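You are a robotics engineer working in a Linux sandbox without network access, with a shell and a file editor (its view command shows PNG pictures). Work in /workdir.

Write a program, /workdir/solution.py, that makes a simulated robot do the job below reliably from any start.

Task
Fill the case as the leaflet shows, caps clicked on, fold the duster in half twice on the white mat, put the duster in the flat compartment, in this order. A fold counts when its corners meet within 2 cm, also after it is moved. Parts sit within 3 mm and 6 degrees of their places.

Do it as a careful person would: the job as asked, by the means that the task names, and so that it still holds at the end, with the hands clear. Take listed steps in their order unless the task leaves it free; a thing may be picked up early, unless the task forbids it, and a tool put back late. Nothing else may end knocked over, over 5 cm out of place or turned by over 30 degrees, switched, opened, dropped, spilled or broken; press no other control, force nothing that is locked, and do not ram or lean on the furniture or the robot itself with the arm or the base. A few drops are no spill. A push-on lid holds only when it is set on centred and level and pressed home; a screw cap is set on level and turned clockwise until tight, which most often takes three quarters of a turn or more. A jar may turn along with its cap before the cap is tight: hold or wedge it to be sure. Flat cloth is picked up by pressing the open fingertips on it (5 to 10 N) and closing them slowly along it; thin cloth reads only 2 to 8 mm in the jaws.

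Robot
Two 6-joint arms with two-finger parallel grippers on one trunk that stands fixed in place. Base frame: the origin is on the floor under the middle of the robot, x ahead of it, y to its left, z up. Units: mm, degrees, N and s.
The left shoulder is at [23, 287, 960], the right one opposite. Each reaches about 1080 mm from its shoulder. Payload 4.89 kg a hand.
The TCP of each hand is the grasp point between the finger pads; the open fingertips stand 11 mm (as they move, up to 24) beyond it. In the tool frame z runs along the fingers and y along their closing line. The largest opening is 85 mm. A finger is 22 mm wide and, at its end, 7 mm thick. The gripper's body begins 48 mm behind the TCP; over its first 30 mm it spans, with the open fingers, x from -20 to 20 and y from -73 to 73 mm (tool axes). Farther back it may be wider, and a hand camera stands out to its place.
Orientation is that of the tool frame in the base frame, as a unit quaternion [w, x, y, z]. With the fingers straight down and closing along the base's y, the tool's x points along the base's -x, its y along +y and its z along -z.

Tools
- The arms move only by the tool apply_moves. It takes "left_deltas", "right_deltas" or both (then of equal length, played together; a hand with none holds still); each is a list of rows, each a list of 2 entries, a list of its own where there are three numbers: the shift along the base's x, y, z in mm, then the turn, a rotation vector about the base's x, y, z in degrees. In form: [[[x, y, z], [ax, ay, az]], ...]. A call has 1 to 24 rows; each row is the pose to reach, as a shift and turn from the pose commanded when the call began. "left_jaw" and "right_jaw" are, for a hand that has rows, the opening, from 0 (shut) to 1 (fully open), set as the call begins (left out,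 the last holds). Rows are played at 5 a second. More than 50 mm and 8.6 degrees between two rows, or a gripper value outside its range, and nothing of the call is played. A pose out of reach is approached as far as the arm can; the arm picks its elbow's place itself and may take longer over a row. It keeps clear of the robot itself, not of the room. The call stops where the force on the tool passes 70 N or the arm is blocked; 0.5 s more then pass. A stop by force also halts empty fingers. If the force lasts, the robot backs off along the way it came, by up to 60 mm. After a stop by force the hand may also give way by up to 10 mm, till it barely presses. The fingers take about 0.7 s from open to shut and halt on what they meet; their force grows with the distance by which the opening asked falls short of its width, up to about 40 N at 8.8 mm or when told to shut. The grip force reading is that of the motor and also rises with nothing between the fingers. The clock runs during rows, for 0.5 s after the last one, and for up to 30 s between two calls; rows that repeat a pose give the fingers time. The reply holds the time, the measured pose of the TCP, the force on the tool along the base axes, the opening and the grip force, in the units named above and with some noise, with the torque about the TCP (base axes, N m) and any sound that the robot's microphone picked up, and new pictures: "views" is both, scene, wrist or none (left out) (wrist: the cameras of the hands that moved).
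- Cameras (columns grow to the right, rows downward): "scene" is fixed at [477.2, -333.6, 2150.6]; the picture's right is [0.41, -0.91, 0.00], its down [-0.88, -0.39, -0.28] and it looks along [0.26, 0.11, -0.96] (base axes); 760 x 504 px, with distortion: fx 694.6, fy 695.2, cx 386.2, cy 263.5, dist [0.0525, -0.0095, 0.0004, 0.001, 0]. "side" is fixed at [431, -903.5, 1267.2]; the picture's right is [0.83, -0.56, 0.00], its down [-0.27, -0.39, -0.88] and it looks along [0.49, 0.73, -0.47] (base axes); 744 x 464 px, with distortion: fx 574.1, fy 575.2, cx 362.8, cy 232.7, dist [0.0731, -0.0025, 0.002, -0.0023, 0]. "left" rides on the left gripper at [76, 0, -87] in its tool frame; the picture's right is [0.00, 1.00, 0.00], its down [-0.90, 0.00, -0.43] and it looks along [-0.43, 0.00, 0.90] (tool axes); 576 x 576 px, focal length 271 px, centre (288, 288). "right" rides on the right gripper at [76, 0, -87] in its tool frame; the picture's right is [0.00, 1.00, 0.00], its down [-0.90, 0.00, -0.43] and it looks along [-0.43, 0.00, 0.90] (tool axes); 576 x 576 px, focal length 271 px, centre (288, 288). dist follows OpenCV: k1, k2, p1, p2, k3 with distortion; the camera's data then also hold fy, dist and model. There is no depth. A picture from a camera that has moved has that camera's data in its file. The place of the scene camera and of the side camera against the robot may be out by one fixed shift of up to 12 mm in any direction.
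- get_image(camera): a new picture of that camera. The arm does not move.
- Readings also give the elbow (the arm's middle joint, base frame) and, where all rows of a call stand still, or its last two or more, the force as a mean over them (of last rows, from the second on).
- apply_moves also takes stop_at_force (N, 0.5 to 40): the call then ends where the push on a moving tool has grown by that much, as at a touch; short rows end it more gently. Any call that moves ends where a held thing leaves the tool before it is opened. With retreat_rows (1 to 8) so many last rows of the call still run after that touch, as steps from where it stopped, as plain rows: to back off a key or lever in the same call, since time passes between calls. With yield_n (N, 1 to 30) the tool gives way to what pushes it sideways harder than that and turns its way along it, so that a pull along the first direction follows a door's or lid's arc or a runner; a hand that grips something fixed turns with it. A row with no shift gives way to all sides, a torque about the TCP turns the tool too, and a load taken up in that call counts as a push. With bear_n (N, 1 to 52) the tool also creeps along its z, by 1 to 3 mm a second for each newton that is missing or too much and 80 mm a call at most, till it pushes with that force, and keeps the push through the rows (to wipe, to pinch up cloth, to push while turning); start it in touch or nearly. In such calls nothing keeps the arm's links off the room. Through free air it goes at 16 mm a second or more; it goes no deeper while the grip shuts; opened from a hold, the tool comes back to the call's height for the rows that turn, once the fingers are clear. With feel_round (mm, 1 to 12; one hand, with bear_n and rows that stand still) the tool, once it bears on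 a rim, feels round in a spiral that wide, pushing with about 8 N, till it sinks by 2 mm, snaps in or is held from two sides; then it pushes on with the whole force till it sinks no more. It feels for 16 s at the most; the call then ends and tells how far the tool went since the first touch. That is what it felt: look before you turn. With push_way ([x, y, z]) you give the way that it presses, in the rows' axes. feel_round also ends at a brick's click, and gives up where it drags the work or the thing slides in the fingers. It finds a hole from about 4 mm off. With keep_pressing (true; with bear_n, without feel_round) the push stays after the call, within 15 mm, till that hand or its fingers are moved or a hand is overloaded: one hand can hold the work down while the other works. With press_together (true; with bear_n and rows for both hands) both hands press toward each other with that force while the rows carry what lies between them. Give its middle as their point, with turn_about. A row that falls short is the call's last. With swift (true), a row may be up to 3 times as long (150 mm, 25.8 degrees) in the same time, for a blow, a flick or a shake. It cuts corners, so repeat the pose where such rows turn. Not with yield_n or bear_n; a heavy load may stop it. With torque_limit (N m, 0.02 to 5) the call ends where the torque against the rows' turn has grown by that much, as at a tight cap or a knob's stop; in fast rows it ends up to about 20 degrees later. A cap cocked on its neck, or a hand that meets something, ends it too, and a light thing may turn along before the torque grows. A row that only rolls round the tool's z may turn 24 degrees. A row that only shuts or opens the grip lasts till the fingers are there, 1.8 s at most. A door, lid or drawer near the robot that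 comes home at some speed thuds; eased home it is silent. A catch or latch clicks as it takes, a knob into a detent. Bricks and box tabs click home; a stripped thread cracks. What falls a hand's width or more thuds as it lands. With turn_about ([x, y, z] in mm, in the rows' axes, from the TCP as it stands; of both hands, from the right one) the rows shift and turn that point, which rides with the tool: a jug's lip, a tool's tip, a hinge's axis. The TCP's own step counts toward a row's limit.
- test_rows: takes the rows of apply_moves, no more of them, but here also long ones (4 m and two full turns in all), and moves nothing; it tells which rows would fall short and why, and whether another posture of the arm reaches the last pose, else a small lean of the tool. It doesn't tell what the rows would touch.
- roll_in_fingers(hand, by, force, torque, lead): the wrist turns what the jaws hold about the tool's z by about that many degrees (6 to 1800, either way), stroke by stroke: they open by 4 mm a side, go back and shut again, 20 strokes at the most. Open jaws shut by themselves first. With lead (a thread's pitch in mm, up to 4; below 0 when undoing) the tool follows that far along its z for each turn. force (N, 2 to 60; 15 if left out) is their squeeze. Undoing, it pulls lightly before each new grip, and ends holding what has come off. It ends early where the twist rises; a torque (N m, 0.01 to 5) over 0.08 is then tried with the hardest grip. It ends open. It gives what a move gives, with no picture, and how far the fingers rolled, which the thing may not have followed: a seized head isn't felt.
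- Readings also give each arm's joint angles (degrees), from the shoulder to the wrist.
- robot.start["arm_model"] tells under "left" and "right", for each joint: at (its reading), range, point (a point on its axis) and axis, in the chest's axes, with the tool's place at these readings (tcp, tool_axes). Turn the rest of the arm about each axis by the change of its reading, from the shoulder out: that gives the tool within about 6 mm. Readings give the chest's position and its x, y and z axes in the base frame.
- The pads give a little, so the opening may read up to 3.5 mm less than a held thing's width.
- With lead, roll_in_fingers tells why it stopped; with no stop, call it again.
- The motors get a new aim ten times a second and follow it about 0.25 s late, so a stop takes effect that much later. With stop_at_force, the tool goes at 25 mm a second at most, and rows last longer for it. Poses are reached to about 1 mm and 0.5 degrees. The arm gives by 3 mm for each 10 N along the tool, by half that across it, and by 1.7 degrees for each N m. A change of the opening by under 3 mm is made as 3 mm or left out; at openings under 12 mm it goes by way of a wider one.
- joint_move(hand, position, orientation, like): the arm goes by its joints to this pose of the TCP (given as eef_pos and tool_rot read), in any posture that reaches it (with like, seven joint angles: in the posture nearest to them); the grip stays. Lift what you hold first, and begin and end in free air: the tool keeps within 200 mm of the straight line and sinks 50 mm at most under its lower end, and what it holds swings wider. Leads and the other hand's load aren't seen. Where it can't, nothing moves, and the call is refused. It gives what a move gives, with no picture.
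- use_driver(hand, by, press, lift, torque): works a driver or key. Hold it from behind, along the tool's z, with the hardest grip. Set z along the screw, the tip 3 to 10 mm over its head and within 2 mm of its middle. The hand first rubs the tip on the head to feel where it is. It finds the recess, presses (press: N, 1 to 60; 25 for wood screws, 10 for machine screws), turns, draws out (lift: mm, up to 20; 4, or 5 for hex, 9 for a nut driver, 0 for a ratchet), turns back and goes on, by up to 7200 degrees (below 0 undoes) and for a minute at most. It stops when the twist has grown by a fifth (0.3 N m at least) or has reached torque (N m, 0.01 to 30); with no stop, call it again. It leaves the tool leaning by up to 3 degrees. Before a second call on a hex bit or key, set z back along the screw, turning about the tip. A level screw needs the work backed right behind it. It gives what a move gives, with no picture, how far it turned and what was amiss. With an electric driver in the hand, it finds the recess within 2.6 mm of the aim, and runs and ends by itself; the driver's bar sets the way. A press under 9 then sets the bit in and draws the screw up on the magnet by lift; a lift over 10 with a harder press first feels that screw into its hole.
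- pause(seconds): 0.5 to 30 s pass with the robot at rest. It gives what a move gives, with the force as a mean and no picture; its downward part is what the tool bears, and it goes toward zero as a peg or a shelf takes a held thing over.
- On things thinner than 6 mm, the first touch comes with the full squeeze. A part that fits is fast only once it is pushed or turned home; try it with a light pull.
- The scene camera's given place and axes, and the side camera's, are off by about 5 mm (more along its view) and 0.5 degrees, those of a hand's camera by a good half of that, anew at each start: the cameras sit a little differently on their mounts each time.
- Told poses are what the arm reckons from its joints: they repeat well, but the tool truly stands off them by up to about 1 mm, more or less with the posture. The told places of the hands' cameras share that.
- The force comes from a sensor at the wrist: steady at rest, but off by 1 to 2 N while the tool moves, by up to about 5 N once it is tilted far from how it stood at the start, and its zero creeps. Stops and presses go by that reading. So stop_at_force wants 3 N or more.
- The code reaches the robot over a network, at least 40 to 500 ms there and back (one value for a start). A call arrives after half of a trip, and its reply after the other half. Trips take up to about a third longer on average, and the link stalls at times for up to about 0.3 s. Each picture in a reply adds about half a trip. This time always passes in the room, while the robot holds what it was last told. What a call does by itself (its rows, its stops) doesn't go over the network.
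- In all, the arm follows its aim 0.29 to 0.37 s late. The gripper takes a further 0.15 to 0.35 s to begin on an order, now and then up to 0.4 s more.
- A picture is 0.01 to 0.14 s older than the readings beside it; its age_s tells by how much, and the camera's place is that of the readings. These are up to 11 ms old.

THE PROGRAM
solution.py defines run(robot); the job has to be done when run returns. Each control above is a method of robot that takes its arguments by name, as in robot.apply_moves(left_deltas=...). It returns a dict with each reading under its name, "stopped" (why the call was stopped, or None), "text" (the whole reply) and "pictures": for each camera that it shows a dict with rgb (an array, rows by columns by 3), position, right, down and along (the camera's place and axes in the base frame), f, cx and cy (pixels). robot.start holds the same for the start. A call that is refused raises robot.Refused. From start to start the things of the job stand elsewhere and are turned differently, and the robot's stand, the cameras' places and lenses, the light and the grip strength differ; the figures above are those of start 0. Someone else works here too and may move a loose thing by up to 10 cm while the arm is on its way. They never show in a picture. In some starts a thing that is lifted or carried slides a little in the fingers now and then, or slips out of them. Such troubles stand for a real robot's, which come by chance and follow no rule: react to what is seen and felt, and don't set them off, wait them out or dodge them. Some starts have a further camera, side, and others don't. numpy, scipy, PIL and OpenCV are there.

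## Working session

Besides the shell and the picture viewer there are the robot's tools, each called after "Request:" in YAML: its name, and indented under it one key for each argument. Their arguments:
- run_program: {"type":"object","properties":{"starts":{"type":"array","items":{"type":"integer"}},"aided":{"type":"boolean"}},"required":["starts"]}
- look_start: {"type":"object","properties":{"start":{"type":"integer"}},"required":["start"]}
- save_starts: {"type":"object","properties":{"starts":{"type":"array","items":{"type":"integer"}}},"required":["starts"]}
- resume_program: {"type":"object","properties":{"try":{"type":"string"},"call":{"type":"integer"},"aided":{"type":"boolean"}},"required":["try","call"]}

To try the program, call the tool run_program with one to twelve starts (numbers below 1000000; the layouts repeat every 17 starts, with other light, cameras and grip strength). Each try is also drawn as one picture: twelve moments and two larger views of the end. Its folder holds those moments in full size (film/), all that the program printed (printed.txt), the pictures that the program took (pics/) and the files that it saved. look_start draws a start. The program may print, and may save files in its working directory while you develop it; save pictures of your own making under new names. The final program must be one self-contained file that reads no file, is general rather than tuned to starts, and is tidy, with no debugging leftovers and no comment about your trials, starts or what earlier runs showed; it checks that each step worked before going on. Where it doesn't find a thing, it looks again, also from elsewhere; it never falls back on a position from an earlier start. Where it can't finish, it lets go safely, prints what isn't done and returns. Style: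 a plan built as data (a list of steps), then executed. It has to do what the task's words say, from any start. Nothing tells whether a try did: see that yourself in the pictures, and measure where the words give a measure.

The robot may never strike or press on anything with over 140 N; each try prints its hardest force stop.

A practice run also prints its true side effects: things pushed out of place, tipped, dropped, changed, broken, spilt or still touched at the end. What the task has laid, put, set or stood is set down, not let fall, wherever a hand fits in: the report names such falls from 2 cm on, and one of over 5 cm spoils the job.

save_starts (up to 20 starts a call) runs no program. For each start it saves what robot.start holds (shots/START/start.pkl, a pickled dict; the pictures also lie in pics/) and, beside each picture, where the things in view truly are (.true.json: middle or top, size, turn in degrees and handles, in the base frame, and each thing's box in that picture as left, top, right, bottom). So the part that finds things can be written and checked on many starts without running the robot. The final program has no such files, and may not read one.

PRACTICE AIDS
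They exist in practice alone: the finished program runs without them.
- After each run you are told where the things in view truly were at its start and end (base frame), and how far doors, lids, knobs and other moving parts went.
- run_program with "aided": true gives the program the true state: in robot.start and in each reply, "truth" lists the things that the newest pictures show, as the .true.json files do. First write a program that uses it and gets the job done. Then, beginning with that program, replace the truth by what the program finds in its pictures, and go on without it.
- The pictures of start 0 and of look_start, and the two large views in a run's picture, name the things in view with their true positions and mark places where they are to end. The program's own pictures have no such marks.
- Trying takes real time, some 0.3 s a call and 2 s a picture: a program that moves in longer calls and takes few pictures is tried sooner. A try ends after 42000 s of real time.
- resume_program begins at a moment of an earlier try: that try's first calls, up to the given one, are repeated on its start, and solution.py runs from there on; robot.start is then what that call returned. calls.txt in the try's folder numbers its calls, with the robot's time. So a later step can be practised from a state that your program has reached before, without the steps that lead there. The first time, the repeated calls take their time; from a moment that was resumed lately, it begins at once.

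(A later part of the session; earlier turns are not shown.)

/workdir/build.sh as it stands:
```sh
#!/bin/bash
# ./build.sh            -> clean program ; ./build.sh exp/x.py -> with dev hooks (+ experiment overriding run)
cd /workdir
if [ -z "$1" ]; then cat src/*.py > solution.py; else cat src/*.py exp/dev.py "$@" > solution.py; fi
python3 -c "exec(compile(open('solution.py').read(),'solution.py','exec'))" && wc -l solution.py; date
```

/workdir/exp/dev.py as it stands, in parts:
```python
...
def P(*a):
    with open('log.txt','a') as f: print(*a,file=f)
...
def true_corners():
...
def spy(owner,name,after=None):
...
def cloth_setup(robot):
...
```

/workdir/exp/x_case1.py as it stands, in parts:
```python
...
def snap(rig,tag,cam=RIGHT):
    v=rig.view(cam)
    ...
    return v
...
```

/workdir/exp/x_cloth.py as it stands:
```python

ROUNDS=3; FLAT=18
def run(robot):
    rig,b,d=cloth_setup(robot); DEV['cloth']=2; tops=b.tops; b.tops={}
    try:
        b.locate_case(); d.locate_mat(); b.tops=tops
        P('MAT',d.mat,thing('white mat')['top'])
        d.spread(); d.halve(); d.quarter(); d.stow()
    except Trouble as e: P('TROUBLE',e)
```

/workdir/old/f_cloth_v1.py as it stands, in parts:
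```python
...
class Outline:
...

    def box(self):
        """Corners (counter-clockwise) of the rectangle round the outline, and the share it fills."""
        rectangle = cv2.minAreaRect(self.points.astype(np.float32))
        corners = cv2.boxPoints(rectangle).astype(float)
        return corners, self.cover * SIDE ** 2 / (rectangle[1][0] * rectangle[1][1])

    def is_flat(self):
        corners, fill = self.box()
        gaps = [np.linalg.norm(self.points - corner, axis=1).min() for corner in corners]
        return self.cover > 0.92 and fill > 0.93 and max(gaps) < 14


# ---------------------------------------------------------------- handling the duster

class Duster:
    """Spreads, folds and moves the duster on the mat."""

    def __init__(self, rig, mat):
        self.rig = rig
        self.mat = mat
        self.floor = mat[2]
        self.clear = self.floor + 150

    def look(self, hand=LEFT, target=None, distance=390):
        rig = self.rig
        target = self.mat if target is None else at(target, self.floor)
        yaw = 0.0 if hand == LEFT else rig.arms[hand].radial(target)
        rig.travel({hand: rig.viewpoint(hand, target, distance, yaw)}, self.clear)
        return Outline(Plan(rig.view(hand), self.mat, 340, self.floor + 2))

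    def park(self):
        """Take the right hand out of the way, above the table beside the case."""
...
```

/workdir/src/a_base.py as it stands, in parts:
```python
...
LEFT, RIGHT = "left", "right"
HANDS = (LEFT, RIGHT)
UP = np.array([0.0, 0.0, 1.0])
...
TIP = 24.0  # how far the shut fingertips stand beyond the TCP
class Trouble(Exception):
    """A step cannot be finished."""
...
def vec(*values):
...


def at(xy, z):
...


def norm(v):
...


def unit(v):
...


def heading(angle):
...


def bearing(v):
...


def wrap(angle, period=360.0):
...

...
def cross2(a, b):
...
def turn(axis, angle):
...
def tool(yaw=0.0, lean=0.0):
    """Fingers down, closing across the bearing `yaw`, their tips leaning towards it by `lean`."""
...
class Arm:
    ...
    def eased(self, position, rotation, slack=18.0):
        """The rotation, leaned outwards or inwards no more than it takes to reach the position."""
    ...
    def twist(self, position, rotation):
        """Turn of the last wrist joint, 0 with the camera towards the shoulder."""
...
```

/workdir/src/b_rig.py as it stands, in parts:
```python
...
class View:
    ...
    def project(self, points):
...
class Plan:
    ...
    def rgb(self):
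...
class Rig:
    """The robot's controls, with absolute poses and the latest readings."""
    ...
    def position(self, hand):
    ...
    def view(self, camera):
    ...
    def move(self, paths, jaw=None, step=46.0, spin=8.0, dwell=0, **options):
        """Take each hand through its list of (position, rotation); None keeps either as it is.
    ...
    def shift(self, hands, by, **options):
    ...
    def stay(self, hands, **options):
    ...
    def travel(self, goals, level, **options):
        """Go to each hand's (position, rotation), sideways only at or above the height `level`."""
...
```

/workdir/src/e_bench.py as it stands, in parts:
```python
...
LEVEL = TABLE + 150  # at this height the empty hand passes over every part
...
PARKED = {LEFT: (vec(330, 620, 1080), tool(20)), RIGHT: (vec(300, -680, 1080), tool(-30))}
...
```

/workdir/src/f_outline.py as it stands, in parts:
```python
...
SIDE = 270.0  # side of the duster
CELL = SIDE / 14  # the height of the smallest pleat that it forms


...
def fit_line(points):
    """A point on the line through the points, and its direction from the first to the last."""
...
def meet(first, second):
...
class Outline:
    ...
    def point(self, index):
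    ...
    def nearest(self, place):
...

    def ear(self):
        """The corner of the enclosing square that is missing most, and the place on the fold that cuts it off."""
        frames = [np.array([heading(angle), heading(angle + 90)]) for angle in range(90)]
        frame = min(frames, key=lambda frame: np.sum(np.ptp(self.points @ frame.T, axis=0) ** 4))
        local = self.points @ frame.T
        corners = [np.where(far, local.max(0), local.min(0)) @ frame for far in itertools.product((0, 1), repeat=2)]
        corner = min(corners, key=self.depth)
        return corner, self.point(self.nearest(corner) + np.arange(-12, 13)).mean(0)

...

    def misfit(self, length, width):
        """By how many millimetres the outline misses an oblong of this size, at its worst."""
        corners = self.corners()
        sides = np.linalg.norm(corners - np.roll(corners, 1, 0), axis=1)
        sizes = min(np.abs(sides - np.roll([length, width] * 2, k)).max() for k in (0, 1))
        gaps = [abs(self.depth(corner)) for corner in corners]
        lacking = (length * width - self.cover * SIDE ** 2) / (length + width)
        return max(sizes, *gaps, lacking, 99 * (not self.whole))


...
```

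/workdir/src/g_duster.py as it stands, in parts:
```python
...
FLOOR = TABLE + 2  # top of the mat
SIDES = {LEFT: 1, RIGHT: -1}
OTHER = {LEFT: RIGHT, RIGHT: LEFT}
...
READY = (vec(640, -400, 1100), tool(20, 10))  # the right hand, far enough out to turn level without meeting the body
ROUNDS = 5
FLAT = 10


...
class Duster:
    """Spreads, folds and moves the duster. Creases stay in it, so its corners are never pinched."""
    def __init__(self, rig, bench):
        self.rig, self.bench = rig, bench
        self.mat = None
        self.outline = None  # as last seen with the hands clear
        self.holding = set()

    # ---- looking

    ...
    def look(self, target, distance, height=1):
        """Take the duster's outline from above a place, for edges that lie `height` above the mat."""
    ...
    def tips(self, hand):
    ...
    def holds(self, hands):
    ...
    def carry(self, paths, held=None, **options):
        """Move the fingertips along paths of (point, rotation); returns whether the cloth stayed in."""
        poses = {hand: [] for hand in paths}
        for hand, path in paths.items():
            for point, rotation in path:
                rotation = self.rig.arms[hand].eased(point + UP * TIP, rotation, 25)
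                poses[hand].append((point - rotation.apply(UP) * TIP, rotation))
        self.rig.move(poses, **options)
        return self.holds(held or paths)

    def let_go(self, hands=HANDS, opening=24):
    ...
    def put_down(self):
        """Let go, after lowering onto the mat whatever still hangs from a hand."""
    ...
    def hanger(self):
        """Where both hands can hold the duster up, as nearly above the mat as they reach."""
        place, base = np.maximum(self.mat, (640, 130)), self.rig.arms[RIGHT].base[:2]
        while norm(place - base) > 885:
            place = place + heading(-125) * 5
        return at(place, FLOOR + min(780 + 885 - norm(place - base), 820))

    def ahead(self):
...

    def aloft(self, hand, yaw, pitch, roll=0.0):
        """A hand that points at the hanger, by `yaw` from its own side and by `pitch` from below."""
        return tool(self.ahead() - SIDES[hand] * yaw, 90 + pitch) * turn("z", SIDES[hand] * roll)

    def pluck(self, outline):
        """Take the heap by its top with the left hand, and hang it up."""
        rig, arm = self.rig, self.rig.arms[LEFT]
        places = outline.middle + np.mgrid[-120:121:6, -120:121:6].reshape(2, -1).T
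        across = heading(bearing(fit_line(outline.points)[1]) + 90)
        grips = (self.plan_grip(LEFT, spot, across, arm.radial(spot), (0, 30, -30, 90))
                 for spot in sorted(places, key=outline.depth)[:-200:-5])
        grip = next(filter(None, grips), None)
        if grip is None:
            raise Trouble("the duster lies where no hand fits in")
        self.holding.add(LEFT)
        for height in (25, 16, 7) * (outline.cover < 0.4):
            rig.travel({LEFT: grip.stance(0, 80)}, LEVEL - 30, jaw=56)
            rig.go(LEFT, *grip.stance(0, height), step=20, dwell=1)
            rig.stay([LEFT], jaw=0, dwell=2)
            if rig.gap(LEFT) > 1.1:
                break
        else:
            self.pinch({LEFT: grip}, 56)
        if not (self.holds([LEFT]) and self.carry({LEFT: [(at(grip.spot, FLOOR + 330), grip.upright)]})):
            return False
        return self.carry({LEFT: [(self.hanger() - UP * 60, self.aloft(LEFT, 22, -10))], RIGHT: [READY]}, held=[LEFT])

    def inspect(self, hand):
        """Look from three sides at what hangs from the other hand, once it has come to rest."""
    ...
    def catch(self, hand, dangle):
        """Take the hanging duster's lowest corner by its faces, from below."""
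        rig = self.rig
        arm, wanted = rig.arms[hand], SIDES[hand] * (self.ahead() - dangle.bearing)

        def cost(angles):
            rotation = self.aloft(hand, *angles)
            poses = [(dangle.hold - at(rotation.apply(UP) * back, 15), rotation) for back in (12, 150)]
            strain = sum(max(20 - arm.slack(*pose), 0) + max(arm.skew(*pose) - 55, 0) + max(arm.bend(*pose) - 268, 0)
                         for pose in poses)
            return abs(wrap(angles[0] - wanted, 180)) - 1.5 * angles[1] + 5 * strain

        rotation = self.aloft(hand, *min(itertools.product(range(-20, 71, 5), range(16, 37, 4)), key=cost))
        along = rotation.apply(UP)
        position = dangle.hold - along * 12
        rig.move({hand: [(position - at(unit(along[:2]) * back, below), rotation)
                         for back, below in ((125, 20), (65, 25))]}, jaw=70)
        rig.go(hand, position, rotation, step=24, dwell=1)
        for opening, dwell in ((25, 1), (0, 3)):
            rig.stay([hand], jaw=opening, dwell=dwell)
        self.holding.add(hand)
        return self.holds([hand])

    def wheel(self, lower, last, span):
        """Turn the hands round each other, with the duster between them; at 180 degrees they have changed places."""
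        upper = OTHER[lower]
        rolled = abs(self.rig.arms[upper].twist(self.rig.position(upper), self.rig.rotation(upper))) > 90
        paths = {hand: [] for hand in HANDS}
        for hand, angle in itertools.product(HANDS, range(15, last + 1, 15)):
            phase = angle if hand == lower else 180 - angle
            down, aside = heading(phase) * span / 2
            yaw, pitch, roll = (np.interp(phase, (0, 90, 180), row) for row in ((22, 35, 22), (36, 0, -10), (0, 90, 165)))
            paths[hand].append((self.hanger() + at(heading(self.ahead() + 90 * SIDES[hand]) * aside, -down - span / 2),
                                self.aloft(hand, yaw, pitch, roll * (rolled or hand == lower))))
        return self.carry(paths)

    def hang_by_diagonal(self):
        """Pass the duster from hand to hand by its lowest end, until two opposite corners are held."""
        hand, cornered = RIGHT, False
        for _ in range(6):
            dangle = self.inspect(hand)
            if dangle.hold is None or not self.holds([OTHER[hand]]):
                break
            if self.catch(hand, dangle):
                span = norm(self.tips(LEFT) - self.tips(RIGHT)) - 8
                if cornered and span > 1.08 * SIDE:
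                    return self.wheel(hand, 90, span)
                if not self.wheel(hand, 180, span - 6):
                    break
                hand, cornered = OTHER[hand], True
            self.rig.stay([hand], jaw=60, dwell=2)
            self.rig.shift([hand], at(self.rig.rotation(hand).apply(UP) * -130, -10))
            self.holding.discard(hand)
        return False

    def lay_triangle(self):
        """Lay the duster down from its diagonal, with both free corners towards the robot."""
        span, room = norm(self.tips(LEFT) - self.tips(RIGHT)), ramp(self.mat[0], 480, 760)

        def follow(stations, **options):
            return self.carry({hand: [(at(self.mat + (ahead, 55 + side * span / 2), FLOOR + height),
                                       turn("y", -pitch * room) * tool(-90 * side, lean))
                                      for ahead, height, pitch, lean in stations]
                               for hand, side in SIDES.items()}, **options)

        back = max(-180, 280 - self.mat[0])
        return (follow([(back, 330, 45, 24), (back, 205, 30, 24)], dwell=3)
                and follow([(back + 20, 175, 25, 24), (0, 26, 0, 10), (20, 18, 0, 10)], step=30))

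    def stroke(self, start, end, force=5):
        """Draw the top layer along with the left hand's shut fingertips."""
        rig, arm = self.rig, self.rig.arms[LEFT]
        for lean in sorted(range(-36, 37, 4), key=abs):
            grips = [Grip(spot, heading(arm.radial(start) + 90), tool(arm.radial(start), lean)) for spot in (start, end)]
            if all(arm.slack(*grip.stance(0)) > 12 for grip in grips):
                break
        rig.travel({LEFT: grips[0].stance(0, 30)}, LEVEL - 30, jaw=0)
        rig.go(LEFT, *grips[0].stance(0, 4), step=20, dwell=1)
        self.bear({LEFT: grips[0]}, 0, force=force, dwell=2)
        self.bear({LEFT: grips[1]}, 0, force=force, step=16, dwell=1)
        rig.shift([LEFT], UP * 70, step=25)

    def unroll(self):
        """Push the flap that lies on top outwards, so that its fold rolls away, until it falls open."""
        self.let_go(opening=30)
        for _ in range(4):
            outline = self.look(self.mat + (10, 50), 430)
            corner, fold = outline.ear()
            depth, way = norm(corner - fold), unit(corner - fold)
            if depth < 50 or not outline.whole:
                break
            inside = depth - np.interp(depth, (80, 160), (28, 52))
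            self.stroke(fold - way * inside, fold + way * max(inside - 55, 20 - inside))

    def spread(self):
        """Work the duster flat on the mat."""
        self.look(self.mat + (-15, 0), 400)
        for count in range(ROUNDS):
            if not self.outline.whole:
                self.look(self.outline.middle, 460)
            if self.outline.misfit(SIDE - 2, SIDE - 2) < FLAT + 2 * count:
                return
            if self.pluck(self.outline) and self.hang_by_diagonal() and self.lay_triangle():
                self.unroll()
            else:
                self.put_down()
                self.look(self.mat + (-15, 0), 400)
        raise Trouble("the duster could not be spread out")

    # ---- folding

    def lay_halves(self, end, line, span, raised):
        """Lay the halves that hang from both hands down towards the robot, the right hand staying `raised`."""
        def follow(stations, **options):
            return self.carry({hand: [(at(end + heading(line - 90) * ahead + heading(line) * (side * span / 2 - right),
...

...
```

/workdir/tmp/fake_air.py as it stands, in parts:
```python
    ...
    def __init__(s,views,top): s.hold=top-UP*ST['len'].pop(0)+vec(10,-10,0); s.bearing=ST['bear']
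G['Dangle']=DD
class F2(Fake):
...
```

```bash
cd /workdir; cp src/g_duster.py exp/old4_g_duster.py; python3 - <<'E'
import re
p='/workdir/src/g_duster.py'; s=open(p).read()
def rep(a,b):
    global s
    assert s.count(a)==1,(s.count(a),a); s=s.replace(a,b)
rep('''        self.holding = set()
''','''        self.holding = set()
        self.pitches = {}  # at which each hand took the corner that it holds
''')
rep('''                rotation = self.rig.arms[hand].eased(point + UP * TIP, rotation, 25)
''','''                rotation = self.rig.arms[hand].eased(point - rotation.apply(UP) * TIP, rotation, 30)
''')
rep('''        place, base = np.maximum(self.mat, (640, 130)), self.rig.arms[RIGHT].base[:2]
        while norm(place - base) > 885:
''','''        place, base = np.clip(self.mat - (70, 0), (640, 130), (760, 165)), self.rig.arms[RIGHT].base[:2]
        while norm(place - base) > 875:
''')
rep('''    def aloft(self, hand, yaw, pitch, roll=0.0):
        """A hand that points at the hanger, by `yaw` from its own side and by `pitch` from below."""
        return tool(self.ahead() - SIDES[hand] * yaw, 90 + pitch) * turn("z", SIDES[hand] * roll)
''','''    def aloft(self, hand, yaw, pitch):
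        """A hand that points at the hanger, by `yaw` from its own side and by `pitch` from below."""
        return tool(self.ahead() - SIDES[hand] * yaw, 90 + pitch)

    def wheeled(self, hand, phase):
        """How a hand stands once it has gone up its side of the wheel by `phase`.

        A corner is never turned quite downwards: the duster then droops like a tent, and does not twist.
        """
        if hand not in self.pitches:
            return self.aloft(hand, 22, np.interp(phase, (0, 180), (36, -10)))
        roll = Rotation.from_rotvec(at(heading(self.ahead()), 0) * SIDES[hand] * min(phase, 130), degrees=True)
        return roll * self.aloft(hand, np.interp(phase, (0, 90), (15, 0)), self.pitches[hand])
''')
rep('''        self.holding.add(LEFT)
        for height in (25''','''        self.holding.add(LEFT)
        self.pitches.clear()
        for height in (25''')
rep('''self.aloft(LEFT, 22, -10))], RIGHT''','''self.wheeled(LEFT, 180))], RIGHT''')
rep('''        arm, wanted = rig.arms[hand], SIDES[hand] * (self.ahead() - dangle.bearing)
''','''        arm, wanted = rig.arms[hand], wrap(SIDES[hand] * (self.ahead() - dangle.bearing), 180)
        period = 360 if OTHER[hand] in self.pitches else 180
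''')
rep('''abs(wrap(angles[0] - wanted, 180))''','''abs(wrap(angles[0] - wanted, period))''')
rep('''        rotation = self.aloft(hand, *min(itertools.product(range(-20, 71, 5), range(16, 37, 4)), key=cost))
''','''        yaw, self.pitches[hand] = min(itertools.product(range(-20, 71, 5), range(16, 37, 4)), key=cost)
        rotation = self.aloft(hand, yaw, self.pitches[hand])
''')
a=s.index('    def wheel(self'); b=s.index('    def lay_triangle')
s=s[:a]+'''    def wheel(self, lower, last, span):
        """Turn the hands round each other, with the duster between them; at 90 degrees they are level."""
        paths = {hand: [] for hand in HANDS}
        for hand, angle in itertools.product(HANDS, range(30, last + 1, 15)):
            phase = angle if hand == lower else 180 - angle
            down, aside = heading(phase) * span / 2
            paths[hand].append((self.hanger() + at(heading(self.ahead() + 90 * SIDES[hand]) * aside, -down - span / 2),
                                self.wheeled(hand, phase)))
        return self.carry(paths)

    def tauten(self):
        """Draw the hands apart until the cloth between them pulls; returns whether it does."""
        rig, way = self.rig, unit(self.tips(LEFT) - self.tips(RIGHT))
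        taut = rig.move({hand: [(rig.position(hand) + way * side * 24, None)] for hand, side in SIDES.items()},
                        step=1.5, stop_at_force=3)
        rig.move({hand: [(rig.position(hand) - way * side * 3, None)] for hand, side in SIDES.items()})
        return self.holds(HANDS)

    def hang_by_diagonal(self):
        """Pass the duster from hand to hand by its lowest end, until two opposite corners are held."""
        hand = RIGHT
        for _ in range(6):
            dangle = self.inspect(hand)
            if dangle.hold is None or not self.holds([OTHER[hand]]):
                break
            if self.catch(hand, dangle):
                span = norm(self.tips(LEFT) - self.tips(RIGHT)) - 8
                if len(self.pitches) == 2 and span > 1.08 * SIDE:
                    return self.wheel(hand, 90, span) and self.tauten()
                if not self.wheel(hand, 165, span - 6):
                    break
                hand = OTHER[hand]
            self.rig.stay([hand], jaw=60, dwell=2)
            self.rig.shift([hand], at(self.rig.rotation(hand).apply(UP) * -130, -10))
            self.holding.discard(hand)
        return False

'''+s[b:]
rep('''force=force, dwell=2)''','''force=force, dwell=3)''')
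a=s.index('    def unroll'); b=s.index('    # ---- folding')
s=s[:a]+'''    def unroll(self):
        """Push the flap that lies on top outwards, so that its fold rolls away, until it falls open."""
        self.let_go(opening=30)
        least = 0.48
        for margin in (12, 18, 24, None):
            outline = self.look(self.mat + (10, 50), 430)
            corner, fold = outline.ear()
            depth, way = norm(corner - fold), unit(corner - fold)
            if not margin or depth < EAR or outline.cover < least or not outline.whole:
                break
            inside, short = (depth - 85, 40) if depth > 150 else (depth - 15 - margin, 28)
            self.stroke(fold - way * inside, fold + way * (inside - 2 * short))
            least = outline.cover + 0.02

    def spread(self):
        """Work the duster flat on the mat."""
        self.look(self.mat + (-15, 0), 400)
        for count in range(ROUNDS + 1):
            if not self.outline.whole:
                self.look(self.outline.middle, 460)
            if self.outline.flat(FLAT + 2 * count):
                return
            if count == ROUNDS:
                raise Trouble("the duster could not be spread out")
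            if self.pluck(self.outline) and self.hang_by_diagonal() and self.lay_triangle():
                self.unroll()
            else:
                self.put_down()
                self.look(self.mat + (-15, 0), 400)

'''+s[b:]
rep('FLAT = 10\n','FLAT = 10\n')
open(p,'w').write(s)

p='/workdir/src/f_outline.py'; s=open(p).read()
rep('''CELL = SIDE / 14  # the height of the smallest pleat that it forms
''','''EAR = 70.0  # a corner that is turned over by less than this falls open when the duster is lifted
''')
a=s.index('    def ear(self'); b=s.index('    def misfit')
s=s[:a]+'''    def box(self):
        """The corners of the smallest enclosing oblong that is nearly square, counter-clockwise."""
        frames = [np.array([heading(angle), heading(angle + 90)]) for angle in np.arange(0, 90, 0.5)]
        frame = min(frames, key=lambda frame: np.sum(np.ptp(self.points @ frame.T, axis=0) ** 4))
        local = self.points @ frame.T
        return [np.where(far, local.max(0), local.min(0)) @ frame for far in ((0, 0), (1, 0), (1, 1), (0, 1))]

    def ear(self):
        """The corner of the enclosing square that is missing most, and the place on the fold that cuts it off."""
        corner = min(self.box(), key=self.depth)
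        return corner, self.point(self.nearest(corner) + np.arange(-12, 13)).mean(0)

    def corners(self):
        """The corners of the four-sided shape that fits the outline, counter-clockwise from the near right."""
        box = cv2.boxPoints(cv2.minAreaRect(self.points.astype(np.float32))).astype(float)
        box = np.array(sorted(box, key=lambda corner: bearing(corner - self.middle)))
        sides = []
        for first, last in zip(box, np.roll(box, -1, 0)):
            side = first, unit(last - first)
            between = np.abs((self.points - (first + last) / 2) @ side[1]) < 0.42 * norm(last - first)
            for band in (18, 9, 5):
                near = between & (np.abs(cross2(self.points - side[0], side[1])) < band)
                side = fit_line(self.points[near]) if near.sum() > 30 else side
            sides.append(side)
        return np.array([meet(sides[i - 1], sides[i]) for i in range(4)])

    def flat(self, tolerance):
        """Whether the duster lies spread out, but for an ear at its far corner."""
        return self.misfit(SIDE - 4, SIDE - 4, EAR) < tolerance

'''+s[b:]
rep('''    def misfit(self, length, width):''','''    def misfit(self, length, width, ear=0.0):''')
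rep('''        gaps = [abs(self.depth(corner)) for corner in corners]
        lacking = (length * width - self.cover * SIDE ** 2) / (length + width)
''','''        gaps = [abs(self.depth(corner)) for corner in sorted(corners, key=lambda corner: -corner[0])]
        ear = min(ear, gaps[0])
        gaps[0] -= ear
        lacking = (length * width - ear ** 2 - self.cover * SIDE ** 2) / (length + width)
''')
open(p,'w').write(s)

p='/workdir/exp/dev.py'; s=open(p).read()
rep('''    spy(Outline,'misfit\'''','''    def snap(s,tag):
        ims=[]
        for c in (LEFT,RIGHT,'scene','side'):
            try: v=s.rig.view(c)
            except Exception: continue
            im=v.rgb[:,:,::-1].copy()
            if c=='scene':
                x,y=v.project((s.tips(LEFT)+s.tips(RIGHT))/2-UP*80).astype(int); x=np.clip(x,200,560); y=np.clip(y,200,304); im=im[y-200:y+200,x-200:x+200]
            if c in HANDS: im=np.ascontiguousarray(np.rot90(im,-SIDES[c]))
            ims.append(cv2.resize(im,(560,560)))
        for k,im in enumerate(ims): cv2.imwrite('o%03d%s%d.png'%(DEV['n'],tag,k),im)
        C=true_corners()
        if C is not None: P('NOTE',tag,'span %.0f'%norm(s.tips(LEFT)-s.tips(RIGHT)),(C-(s.tips(LEFT)+s.tips(RIGHT))/2).round().astype(int).tolist())
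    if DEV.get('snap',1):
        _tt=Duster.tauten
        def _t(s):
            P('NOTE span before %.0f'%norm(s.tips(LEFT)-s.tips(RIGHT))); r=_tt(s)
            if DEV.get('cloth'): snap(s,'t')
            return r
        Duster.tauten=_t
    spy(Outline,'misfit\'''')
open(p,'w').write(s)
E
sed -i 's/^ROUNDS=3; FLAT=18/ROUNDS=1; FLAT=14/' exp/x_cloth.py; grep -n CELL src/*.py; sed -i 's/^Dangle_dummy//' tmp/fake_air.py; ./build.sh exp/x_cloth.py; sed -i "s/^G\['Dangle'\]=DD/G['Dangle']=DD; G['snap']=lambda *a:0/" tmp/fake_air.py;  python3 tmp/fake_air.py 0 1 2 3 6 8 9 10 15 16 2>&1 | cut -c1-400
```

```text
1675 solution.py
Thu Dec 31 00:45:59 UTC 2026
start 0 [840. 150.] [ 743.  125. 1533.] time 177 let_go.r[29,73,0,10,1017,5,119] stroke.l[6,12,3,1,1005,99,128] lay_halves.r[28,72,8,3,1014,5,123] quarter.l[12,23,5,45,941,5,122]
start 1 [690. 300.] [ 640.  165. 1562.] time 179 let_go.r[74,59,0,9,1013,5,129] lay_halves.r[32,64,9,2,1014,5,129] quarter.l[149,43,6,42,941,0,135]
start 2 [740. 250.] [ 670.  165. 1562.] time 178 let_go.r[65,64,0,9,1014,5,124] lay_halves.r[33,64,9,1,1014,5,124] quarter.l[80,36,5,43,941,0,126]
start 3 [440.  50.] [ 640.  130. 1562.] time 177 catch.r[40,58,13,49,971,99,272] let_go.r[81,70,0,9,1016,5,152] lay_halves.r[81,74,10,0,1014,5,154] quarter.l[62,64,5,45,934,-2,183]
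start 6 [540. 150.] [ 640.  150. 1562.] time 176 let_go.r[247,64,0,9,1014,5,143] lay_halves.r[205,69,10,0,1014,5,143] quarter.l[110,54,6,45,941,-2,153]
start 8 [790. 300.] [ 714.  157. 1535.] time 181 let_go.r[32,63,0,10,994,5,118] lay_halves.r[28,62,9,4,998,5,125] quarter.l[103,37,5,40,941,-1,121]
start 9 [740. 200.] [ 670.  165. 1562.] time 177 let_go.r[92,67,0,9,1015,5,127] lay_halves.r[36,71,9,0,1014,5,127] quarter.l[21,42,6,44,941,-4,132]
start 10 [740. 150.] [ 670.  150. 1562.] time 177 let_go.r[118,71,0,9,1016,5,130] lay_halves.r[46,75,9,0,1014,5,130] quarter.l[11,42,4,45,941,0,137]
start 15 [790. 200.] [ 714.  157. 1535.] time 178 let_go.r[49,68,0,9,1015,5,127] lay_halves.r[32,69,9,1,1014,5,127] quarter.l[32,40,5,44,941,-1,128]
start 16 [690. 200.] [ 640.  165. 1562.] time 177 let_go.r[135,66,0,9,1015,5,135] lay_halves.r[74,69,9,0,1014,5,135] quarter.l[82,48,5,44,941,-4,142]
```

```bash
cd /workdir; ALL=1 python3 tmp/fake_air.py 0 1 3 2>&1 | tr ' ' '\n' | grep -E "start|wheel|catch|inspect|lay_tri|pluck" | tr '\n' ' '; cat > exp/x_air.py <<'E'
class FD:
    def __init__(s,views,top): s.hold=top-UP*LEN.pop(0)+vec(*OFF.pop(0),0); s.bearing=BEAR.pop(0)
def run(robot):
    global Dangle,LEN,BEAR,OFF
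    rig,b,d=cloth_setup(robot); DEV['cloth']=0
    Dangle=FD; LEN=[135,260,340]; BEAR=[-60,60,-10]; OFF=[(10,-10),(0,50),(0,-50)]
    Duster.holds=lambda s,h:True; Rig.view=lambda s,c:None
    c=Rig.call; Rig.call=lambda s,k,**a: None if k=='pause' else c(s,k,**a)
    rig.travel(PARKED,LEVEL+100)
    d.carry({LEFT:[(at(d.mat,FLOOR+330),tool(0))]})
    d.carry({LEFT: [(d.hanger() - UP * 60, d.wheeled(LEFT, 180))], RIGHT: [READY]})
    d.hang_by_diagonal()
    cc=d.carry; n=[0]
    def once(*a,**k):
        n[0]+=1
        return cc(*a,**k) if n[0]==1 else False
    d.carry=once; d.lay_triangle()
    d.carry=cc
E
./build.sh exp/x_air.py
```

```text
start pluck.l[40,82,8,20,1033,99,164] pluck.r[245,38,1,6,1325,99,104] inspect.r[225,34,5,41,1168,99,211] catch.r[25,51,13,47,938,99,265] wheel.l[143,90,9,41,973,99,257] wheel.r[31,132,10,40,977,99,244] inspect.l[201,7,5,48,1061,99,256] catch.l[89,51,11,52,936,99,270] lay_triangle.l[125,118,5,47,1022,99,193] lay_triangle.r[35,90,4,34,1017,64,191] start pluck.l[169,93,9,26,1033,99,160] pluck.r[245,38,1,6,1324,99,104] inspect.r[249,34,5,40,1168,99,213] catch.r[19,57,13,49,970,99,268] wheel.l[171,90,9,36,1027,99,259] wheel.r[31,131,10,42,1007,99,248] inspect.l[114,9,6,57,1089,99,256] catch.l[103,39,10,55,990,99,269] lay_triangle.l[253,156,12,58,1022,99,183] lay_triangle.r[81,90,6,31,1013,30,189] start pluck.l[211,62,8,14,1033,99,160] pluck.r[245,38,1,6,1324,99,104] inspect.r[264,34,5,41,1168,99,213] catch.r[40,58,13,49,971,99,272] wheel.l[177,90,9,39,1015,99,258] wheel.r[39,131,10,42,1007,99,251] inspect.l[129,8,6,53,1089,99,255] catch.l[95,39,9,55,978,99,270] lay_triangle.l[63,128,6,48,1022,99,179] lay_triangle.r[152,91,3,37,1016,33,185] 1684 solution.py
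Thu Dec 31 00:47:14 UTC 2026
```

Request:
run_program:
  starts: [1,0,3]
  aided: true

```text
start 1: the program ran to its end; ended at 88 s after 35 calls; force stops 0; side effects: none; picture: runs/051_start1/film.png
truly, at the start (base frame, mm): eyepiece case middle [679.0, -10.0, 752.0], turned -88.0 degrees; red eyepiece middle [665.0, -167.0, 771.0], turned -5.0 degrees; yellow eyepiece middle [810.0, -174.0, 771.0], turned 110.0 degrees; blue eyepiece middle [635.0, -371.0, 771.0], turned -83.0 degrees; brass extender tube middle [597.0, -161.0, 779.0], turned 17.0 degrees; lens fluid bottle middle [556.0, -246.0, 780.0], turned -95.0 degrees; orange dust blower middle [814.0, -251.0, 791.0], turned -73.0 degrees; white eye cap middle [802.0, -395.0, 747.0], turned -50.0 degrees; white eye cap middle [620.0, -291.0, 747.0], turned -146.0 degrees; white eye cap middle [533.0, -339.0, 747.0], turned -59.0 degrees; green tube cap middle [714.0, -262.0, 747.0], turned -122.0 degrees; teal bottle cap middle [738.0, -369.0, 747.0], turned -68.0 degrees; duster middle [609.0, 322.0, 758.0], its own corners [[568.0, 380.0, 743.0], [611.0, 316.0, 743.0], [703.0, 233.0, 743.0], [585.0, 268.0, 743.0]], 19% lying open; white mat top [690.0, 300.0, 742.0], turned -90.0 degrees; flat compartment top [613.0, -13.0, 745.0], turned -88.0 degrees
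truly, at the end (base frame, mm): eyepiece case middle [679.0, -10.0, 752.0], turned -88.0 degrees; red eyepiece middle [665.0, -167.0, 771.0], turned -5.0 degrees; yellow eyepiece middle [810.0, -174.0, 771.0], turned 110.0 degrees; blue eyepiece middle [635.0, -371.0, 771.0], turned -83.0 degrees; brass extender tube middle [597.0, -161.0, 779.0], turned 17.0 degrees; lens fluid bottle middle [556.0, -246.0, 780.0], turned -95.0 degrees; orange dust blower middle [814.0, -251.0, 791.0], turned -73.0 degrees; white eye cap middle [802.0, -395.0, 747.0], turned -50.0 degrees; white eye cap middle [620.0, -291.0, 747.0], turned -146.0 degrees; white eye cap middle [533.0, -339.0, 747.0], turned -59.0 degrees; green tube cap middle [714.0, -262.0, 747.0], turned -122.0 degrees; teal bottle cap middle [738.0, -369.0, 747.0], turned -68.0 degrees; duster middle [609.0, 322.0, 758.0], its own corners [[568.0, 380.0, 743.0], [611.0, 316.0, 743.0], [703.0, 233.0, 743.0], [585.0, 268.0, 743.0]], 19% lying open; white mat top [690.0, 300.0, 742.0], turned -90.0 degrees; flat compartment top [613.0, -13.0, 745.0], turned -88.0 degrees

start 0: the program ran to its end; ended at 90 s after 34 calls; force stops 0; side effects: none; picture: runs/051_start0/film.png
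truly, at the start (base frame, mm): eyepiece case middle [882.0, -169.0, 752.0], turned -96.0 degrees; red eyepiece middle [910.0, -326.0, 771.0], turned -176.0 degrees; yellow eyepiece middle [762.0, -402.0, 771.0], turned -169.0 degrees; blue eyepiece middle [667.0, -198.0, 771.0], turned -129.0 degrees; brass extender tube middle [1026.0, -401.0, 779.0], turned 170.0 degrees; lens fluid bottle middle [706.0, -368.0, 780.0], turned 64.0 degrees; orange dust blower middle [855.0, -508.0, 791.0], turned 147.0 degrees; white eye cap middle [765.0, -501.0, 747.0], turned -102.0 degrees; white eye cap middle [832.0, -350.0, 747.0], turned -149.0 degrees; white eye cap middle [924.0, -410.0, 747.0], turned 7.0 degrees; green tube cap middle [992.0, -506.0, 747.0], turned 25.0 degrees; teal bottle cap middle [984.0, -344.0, 747.0], turned -167.0 degrees; duster middle [827.0, 130.0, 757.0], its own corners [[807.0, 209.0, 743.0], [818.0, 131.0, 743.0], [890.0, 9.0, 743.0], [773.0, 90.0, 743.0]], 23% lying open; white mat top [840.0, 150.0, 742.0], turned -90.0 degrees; flat compartment top [816.0, -162.0, 745.0], turned -96.0 degrees
truly, at the end (base frame, mm): eyepiece case middle [882.0, -169.0, 752.0], turned -96.0 degrees; red eyepiece middle [910.0, -326.0, 771.0], turned -176.0 degrees; yellow eyepiece middle [762.0, -402.0, 771.0], turned -169.0 degrees; blue eyepiece middle [667.0, -198.0, 771.0], turned -129.0 degrees; brass extender tube middle [1026.0, -401.0, 779.0], turned 170.0 degrees; lens fluid bottle middle [706.0, -368.0, 780.0], turned 64.0 degrees; orange dust blower middle [855.0, -508.0, 791.0], turned 147.0 degrees; white eye cap middle [765.0, -501.0, 747.0], turned -102.0 degrees; white eye cap middle [832.0, -350.0, 747.0], turned -149.0 degrees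; white eye cap middle [924.0, -410.0, 747.0], turned 7.0 degrees; green tube cap middle [992.0, -506.0, 747.0], turned 25.0 degrees; teal bottle cap middle [984.0, -344.0, 747.0], turned -167.0 degrees; duster middle [827.0, 130.0, 757.0], its own corners [[807.0, 209.0, 743.0], [818.0, 131.0, 743.0], [890.0, 9.0, 743.0], [773.0, 90.0, 743.0]], 23% lying open; white mat top [840.0, 150.0, 742.0], turned -90.0 degrees; flat compartment top [816.0, -162.0, 745.0], turned -96.0 degrees

start 3: the program ran to its end; ended at 93 s after 35 calls; force stops 0; side effects: none; picture: runs/051_start3/film.png
truly, at the start (base frame, mm): eyepiece case middle [439.0, -255.0, 752.0], turned -91.0 degrees; red eyepiece middle [278.0, -502.0, 771.0], turned 65.0 degrees; yellow eyepiece middle [303.0, -421.0, 771.0], turned 76.0 degrees; blue eyepiece middle [548.0, -505.0, 771.0], turned -3.0 degrees; brass extender tube middle [525.0, -675.0, 779.0], turned 109.0 degrees; lens fluid bottle middle [374.0, -527.0, 780.0], turned -168.0 degrees; orange dust blower middle [556.0, -400.0, 791.0], turned 8.0 degrees; white eye cap middle [278.0, -614.0, 747.0], turned 65.0 degrees; white eye cap middle [421.0, -416.0, 747.0], turned -45.0 degrees; white eye cap middle [537.0, -598.0, 747.0], turned 60.0 degrees; green tube cap middle [354.0, -639.0, 747.0], turned -96.0 degrees; teal bottle cap middle [486.0, -424.0, 747.0], turned -134.0 degrees; duster middle [394.0, 60.0, 760.0], its own corners [[372.0, 137.0, 743.0], [425.0, 61.0, 743.0], [471.0, -49.0, 747.0], [354.0, 43.0, 743.0]], 25% lying open; white mat top [440.0, 50.0, 742.0], turned -90.0 degrees; flat compartment top [374.0, -253.0, 745.0], turned -91.0 degrees; finned lamp block middle [410.0, -1010.0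, 762.0], turned -90.0 degrees
truly, at the end (base frame, mm): eyepiece case middle [439.0, -255.0, 752.0], turned -91.0 degrees; red eyepiece middle [278.0, -502.0, 771.0], turned 65.0 degrees; yellow eyepiece middle [303.0, -421.0, 771.0], turned 76.0 degrees; blue eyepiece middle [548.0, -505.0, 771.0], turned -3.0 degrees; brass extender tube middle [525.0, -675.0, 779.0], turned 109.0 degrees; lens fluid bottle middle [374.0, -527.0, 780.0], turned -168.0 degrees; orange dust blower middle [556.0, -400.0, 791.0], turned 8.0 degrees; white eye cap middle [278.0, -614.0, 747.0], turned 65.0 degrees; white eye cap middle [421.0, -416.0, 747.0], turned -45.0 degrees; white eye cap middle [537.0, -598.0, 747.0], turned 60.0 degrees; green tube cap middle [354.0, -639.0, 747.0], turned -96.0 degrees; teal bottle cap middle [486.0, -424.0, 747.0], turned -134.0 degrees; duster middle [394.0, 60.0, 760.0], its own corners [[372.0, 137.0, 743.0], [425.0, 61.0, 743.0], [471.0, -49.0, 747.0], [354.0, 43.0, 743.0]], 25% lying open; white mat top [440.0, 50.0, 742.0], turned -90.0 degrees; flat compartment top [374.0, -253.0, 745.0], turned -91.0 degrees
```

```bash
cd /workdir; for k in 1 0 3; do echo == $k; grep -E "short|would|STOP|NOTE" runs/051_start$k/log.txt | sed -e 's/  */ /g' | cut -c1-300; tail -1 runs/051_start$k/log.txt | cut -c1-120; done
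```

```text
== 1
NOTE span before 329
#35 t=88 r=231 carry/<lambda>  l[501.3 550.4 967.3] F[0 0 0] g0.0/31 r[501.4 159.2 967.6] F[-2 -3  0] g0.0/29  
== 0
NOTE span before 329
#34 t=90 r=239 carry/<lambda>  l[648.2 399.8 966. ] F[1 0 1] g0.0/31 r[648.9   9.7 966.1] F[0 2 2] g0.0/32  
== 3
NOTE span before 330
#35 t=93 r=253 carry/<lambda>  l[279.4 301.1 968.7] F[-1  0 -1] g0.0/29 r[279.9 -90.5 968.5] F[1 0 1] g0.0/30  
```

```bash
cd /workdir; ./build.sh exp/x_cloth.py
```

```text
1675 solution.py
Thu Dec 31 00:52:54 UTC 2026
```

Request:
run_program:
  starts: [14,1,0]
  aided: true

```text
start 14: the program ran to its end; ended at 128 s after 66 calls; force stops 0; side effects: none; picture: runs/052_start14/film.png
truly, at the start (base frame, mm): eyepiece case middle [770.0, 2.0, 752.0], turned -93.0 degrees; red eyepiece middle [702.0, -339.0, 771.0], turned -43.0 degrees; yellow eyepiece middle [911.0, -274.0, 771.0], turned -66.0 degrees; blue eyepiece middle [729.0, -210.0, 771.0], turned -66.0 degrees; brass extender tube middle [780.0, -281.0, 779.0], turned 109.0 degrees; lens fluid bottle middle [990.0, -78.0, 780.0], turned -49.0 degrees; orange dust blower middle [802.0, -199.0, 791.0], turned -25.0 degrees; white eye cap middle [983.0, -252.0, 747.0], turned 128.0 degrees; white eye cap middle [987.0, -165.0, 747.0], turned 166.0 degrees; white eye cap middle [631.0, -324.0, 747.0], turned -80.0 degrees; green tube cap middle [883.0, -197.0, 747.0], turned -11.0 degrees; teal bottle cap middle [777.0, -427.0, 747.0], turned 159.0 degrees; duster middle [806.0, 282.0, 758.0], its own corners [[766.0, 352.0, 743.0], [803.0, 287.0, 743.0], [890.0, 177.0, 743.0], [769.0, 248.0, 743.0]], 21% lying open; white mat top [790.0, 300.0, 742.0], turned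 -90.0 degrees; flat compartment top [704.0, 6.0, 745.0], turned -93.0 degrees
truly, at the end (base frame, mm): eyepiece case middle [770.0, 2.0, 752.0], turned -93.0 degrees; red eyepiece middle [702.0, -339.0, 771.0], turned -43.0 degrees; yellow eyepiece middle [911.0, -274.0, 771.0], turned -66.0 degrees; blue eyepiece middle [729.0, -210.0, 771.0], turned -66.0 degrees; brass extender tube middle [780.0, -281.0, 779.0], turned 109.0 degrees; lens fluid bottle middle [990.0, -78.0, 780.0], turned -49.0 degrees; orange dust blower middle [802.0, -199.0, 791.0], turned -25.0 degrees; white eye cap middle [983.0, -252.0, 747.0], turned 128.0 degrees; white eye cap middle [987.0, -165.0, 747.0], turned 166.0 degrees; white eye cap middle [631.0, -324.0, 747.0], turned -80.0 degrees; green tube cap middle [883.0, -197.0, 747.0], turned -11.0 degrees; teal bottle cap middle [777.0, -427.0, 747.0], turned 159.0 degrees; duster middle [785.0, 331.0, 747.0], its own corners [[662.0, 339.0, 743.0], [829.0, 143.0, 762.0], [667.0, 352.0, 743.0], [861.0, 507.0, 742.0]], 46% lying open; white mat top [790.0, 300.0, 742.0], turned -90.0 degrees; flat compartment top [704.0, 6.0, 745.0], turned -93.0 degrees

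start 1: the program ran to its end; ended at 135 s after 67 calls; force stops 0; side effects: none; picture: runs/052_start1/film.png
truly, at the start (base frame, mm): eyepiece case middle [679.0, -10.0, 752.0], turned -88.0 degrees; red eyepiece middle [665.0, -167.0, 771.0], turned -5.0 degrees; yellow eyepiece middle [810.0, -174.0, 771.0], turned 110.0 degrees; blue eyepiece middle [635.0, -371.0, 771.0], turned -83.0 degrees; brass extender tube middle [597.0, -161.0, 779.0], turned 17.0 degrees; lens fluid bottle middle [556.0, -246.0, 780.0], turned -95.0 degrees; orange dust blower middle [814.0, -251.0, 791.0], turned -73.0 degrees; white eye cap middle [802.0, -395.0, 747.0], turned -50.0 degrees; white eye cap middle [620.0, -291.0, 747.0], turned -146.0 degrees; white eye cap middle [533.0, -339.0, 747.0], turned -59.0 degrees; green tube cap middle [714.0, -262.0, 747.0], turned -122.0 degrees; teal bottle cap middle [738.0, -369.0, 747.0], turned -68.0 degrees; duster middle [609.0, 322.0, 758.0], its own corners [[568.0, 380.0, 743.0], [611.0, 316.0, 743.0], [703.0, 233.0, 743.0], [585.0, 268.0, 743.0]], 19% lying open; white mat top [690.0, 300.0, 742.0], turned -90.0 degrees; flat compartment top [613.0, -13.0, 745.0], turned -88.0 degrees
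truly, at the end (base frame, mm): eyepiece case middle [679.0, -10.0, 752.0], turned -88.0 degrees; red eyepiece middle [665.0, -167.0, 771.0], turned -5.0 degrees; yellow eyepiece middle [810.0, -174.0, 771.0], turned 110.0 degrees; blue eyepiece middle [635.0, -371.0, 771.0], turned -83.0 degrees; brass extender tube middle [597.0, -161.0, 779.0], turned 17.0 degrees; lens fluid bottle middle [556.0, -246.0, 780.0], turned -95.0 degrees; orange dust blower middle [814.0, -251.0, 791.0], turned -73.0 degrees; white eye cap middle [802.0, -395.0, 747.0], turned -50.0 degrees; white eye cap middle [620.0, -291.0, 747.0], turned -146.0 degrees; white eye cap middle [533.0, -339.0, 747.0], turned -59.0 degrees; green tube cap middle [714.0, -262.0, 747.0], turned -122.0 degrees; teal bottle cap middle [738.0, -369.0, 747.0], turned -68.0 degrees; duster middle [687.0, 355.0, 746.0], its own corners [[742.0, 532.0, 741.0], [590.0, 384.0, 752.0], [723.0, 161.0, 766.0], [566.0, 360.0, 747.0]], 45% lying open; white mat top [690.0, 300.0, 742.0], turned -90.0 degrees; flat compartment top [613.0, -13.0, 745.0], turned -88.0 degrees

start 0: the program ran to its end; ended at 187 s after 82 calls; force stops 0; side effects: none; picture: runs/052_start0/film.png
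truly, at the start (base frame, mm): eyepiece case middle [882.0, -169.0, 752.0], turned -96.0 degrees; red eyepiece middle [910.0, -326.0, 771.0], turned -176.0 degrees; yellow eyepiece middle [762.0, -402.0, 771.0], turned -169.0 degrees; blue eyepiece middle [667.0, -198.0, 771.0], turned -129.0 degrees; brass extender tube middle [1026.0, -401.0, 779.0], turned 170.0 degrees; lens fluid bottle middle [706.0, -368.0, 780.0], turned 64.0 degrees; orange dust blower middle [855.0, -508.0, 791.0], turned 147.0 degrees; white eye cap middle [765.0, -501.0, 747.0], turned -102.0 degrees; white eye cap middle [832.0, -350.0, 747.0], turned -149.0 degrees; white eye cap middle [924.0, -410.0, 747.0], turned 7.0 degrees; green tube cap middle [992.0, -506.0, 747.0], turned 25.0 degrees; teal bottle cap middle [984.0, -344.0, 747.0], turned -167.0 degrees; duster middle [827.0, 130.0, 757.0], its own corners [[807.0, 209.0, 743.0], [818.0, 131.0, 743.0], [890.0, 9.0, 743.0], [773.0, 90.0, 743.0]], 23% lying open; white mat top [840.0, 150.0, 742.0], turned -90.0 degrees; flat compartment top [816.0, -162.0, 745.0], turned -96.0 degrees
truly, at the end (base frame, mm): eyepiece case middle [882.0, -169.0, 752.0], turned -96.0 degrees; red eyepiece middle [910.0, -326.0, 771.0], turned -176.0 degrees; yellow eyepiece middle [762.0, -402.0, 771.0], turned -169.0 degrees; blue eyepiece middle [667.0, -198.0, 771.0], turned -129.0 degrees; brass extender tube middle [1026.0, -401.0, 779.0], turned 170.0 degrees; lens fluid bottle middle [706.0, -368.0, 780.0], turned 64.0 degrees; orange dust blower middle [855.0, -508.0, 791.0], turned 147.0 degrees; white eye cap middle [765.0, -501.0, 747.0], turned -102.0 degrees; white eye cap middle [832.0, -350.0, 747.0], turned -149.0 degrees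; white eye cap middle [924.0, -410.0, 747.0], turned 7.0 degrees; green tube cap middle [992.0, -506.0, 747.0], turned 25.0 degrees; teal bottle cap middle [984.0, -344.0, 747.0], turned -167.0 degrees; duster middle [852.0, 251.0, 753.0], its own corners [[802.0, 213.0, 744.0], [863.0, 81.0, 746.0], [734.0, 224.0, 743.0], [870.0, 430.0, 765.0]], 43% lying open; white mat top [840.0, 150.0, 742.0], turned -90.0 degrees; flat compartment top [816.0, -162.0, 745.0], turned -96.0 degrees
```

```bash
cd /workdir; C=7 S=0.5 python3 tmp/sum.py 052 | cut -c1-260 | head -60
```

```text
== 052_start0
 [o022 0.21]
 pluck (True, 'L2.4/40')
   o037 len 246 end [ 16 35 -243] hold [-6 -1 17] bearing -45 widths [78 66 57] true 1 [ 19 -9 -15]  catch (True, 'R1.5/40', [41, -5, 16])
   o051 len 293 end [ -22 45 -288] hold [ 14 -17 16] bearing 85 widths [36 42 48] true 3 [-17 1 -3]  catch (True, 'L6.8/34', [12, -3, -7])
   o065 len 357 end [ 30 19 -356] hold [ 2 -3 17] bearing -35 widths [50 43 30] true 1 [-1 1 -3]  catch (True, 'R1.5/40', [15, -0, -0])
NOTE span before 327
NOTE t span 366 [[-40, -41, -98], [15, -208, 0], [-35, 4, -150], [-47, 197, 0]]
lay_triangle unroll [o082 0.42]
TROUBLE the duster could not be spread out
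== 052_start1
 [o022 0.18]
 pluck (True, 'L8.9/30')
   o034 len 178 end [ -5 9 -178] hold [14 6 16] bearing -60 widths [25 23 28] true 2 [-1 0 -8]  catch (True, 'R1.7/39', [16, -1, -9])
   o049 len 337 end [ -27 44 -333] hold [ 10 -12 16] bearing -85 widths [30 51 54] true 0 [-12 13 -5]  catch (True, 'L2/39', [15, -1, 1])
NOTE span before 306
NOTE t span 341 [[-51, 188, 0], [-14, 28, -140], [18, -199, 0], [48, 14, -140]]
lay_triangle unroll [o067 0.43]
TROUBLE the duster could not be spread out
== 052_start14
 [o022 0.19]
 pluck (True, 'L1.5/37')
   o034 len 281 end [ 8 -4 -281] hold [ 6 4 17] bearing 55 widths [16 20 41] true 1 [-5 -2 -6]  catch (True, 'R1.5/37', [15, 0, -11])
   o048 len 337 end [ -12 60 -331] hold [-0 -5 17] bearing 15 widths [45 15 17] true 3 [-0 2 -6]  catch (True, 'L1.5/37', [20, 1, 3])
NOTE span before 306
NOTE t span 347 [[37, 0, -143], [16, -207, 0], [-54, -6, -161], [-45, 197, 0]]
lay_triangle unroll [o066 0.45]
TROUBLE the duster could not be spread out
```

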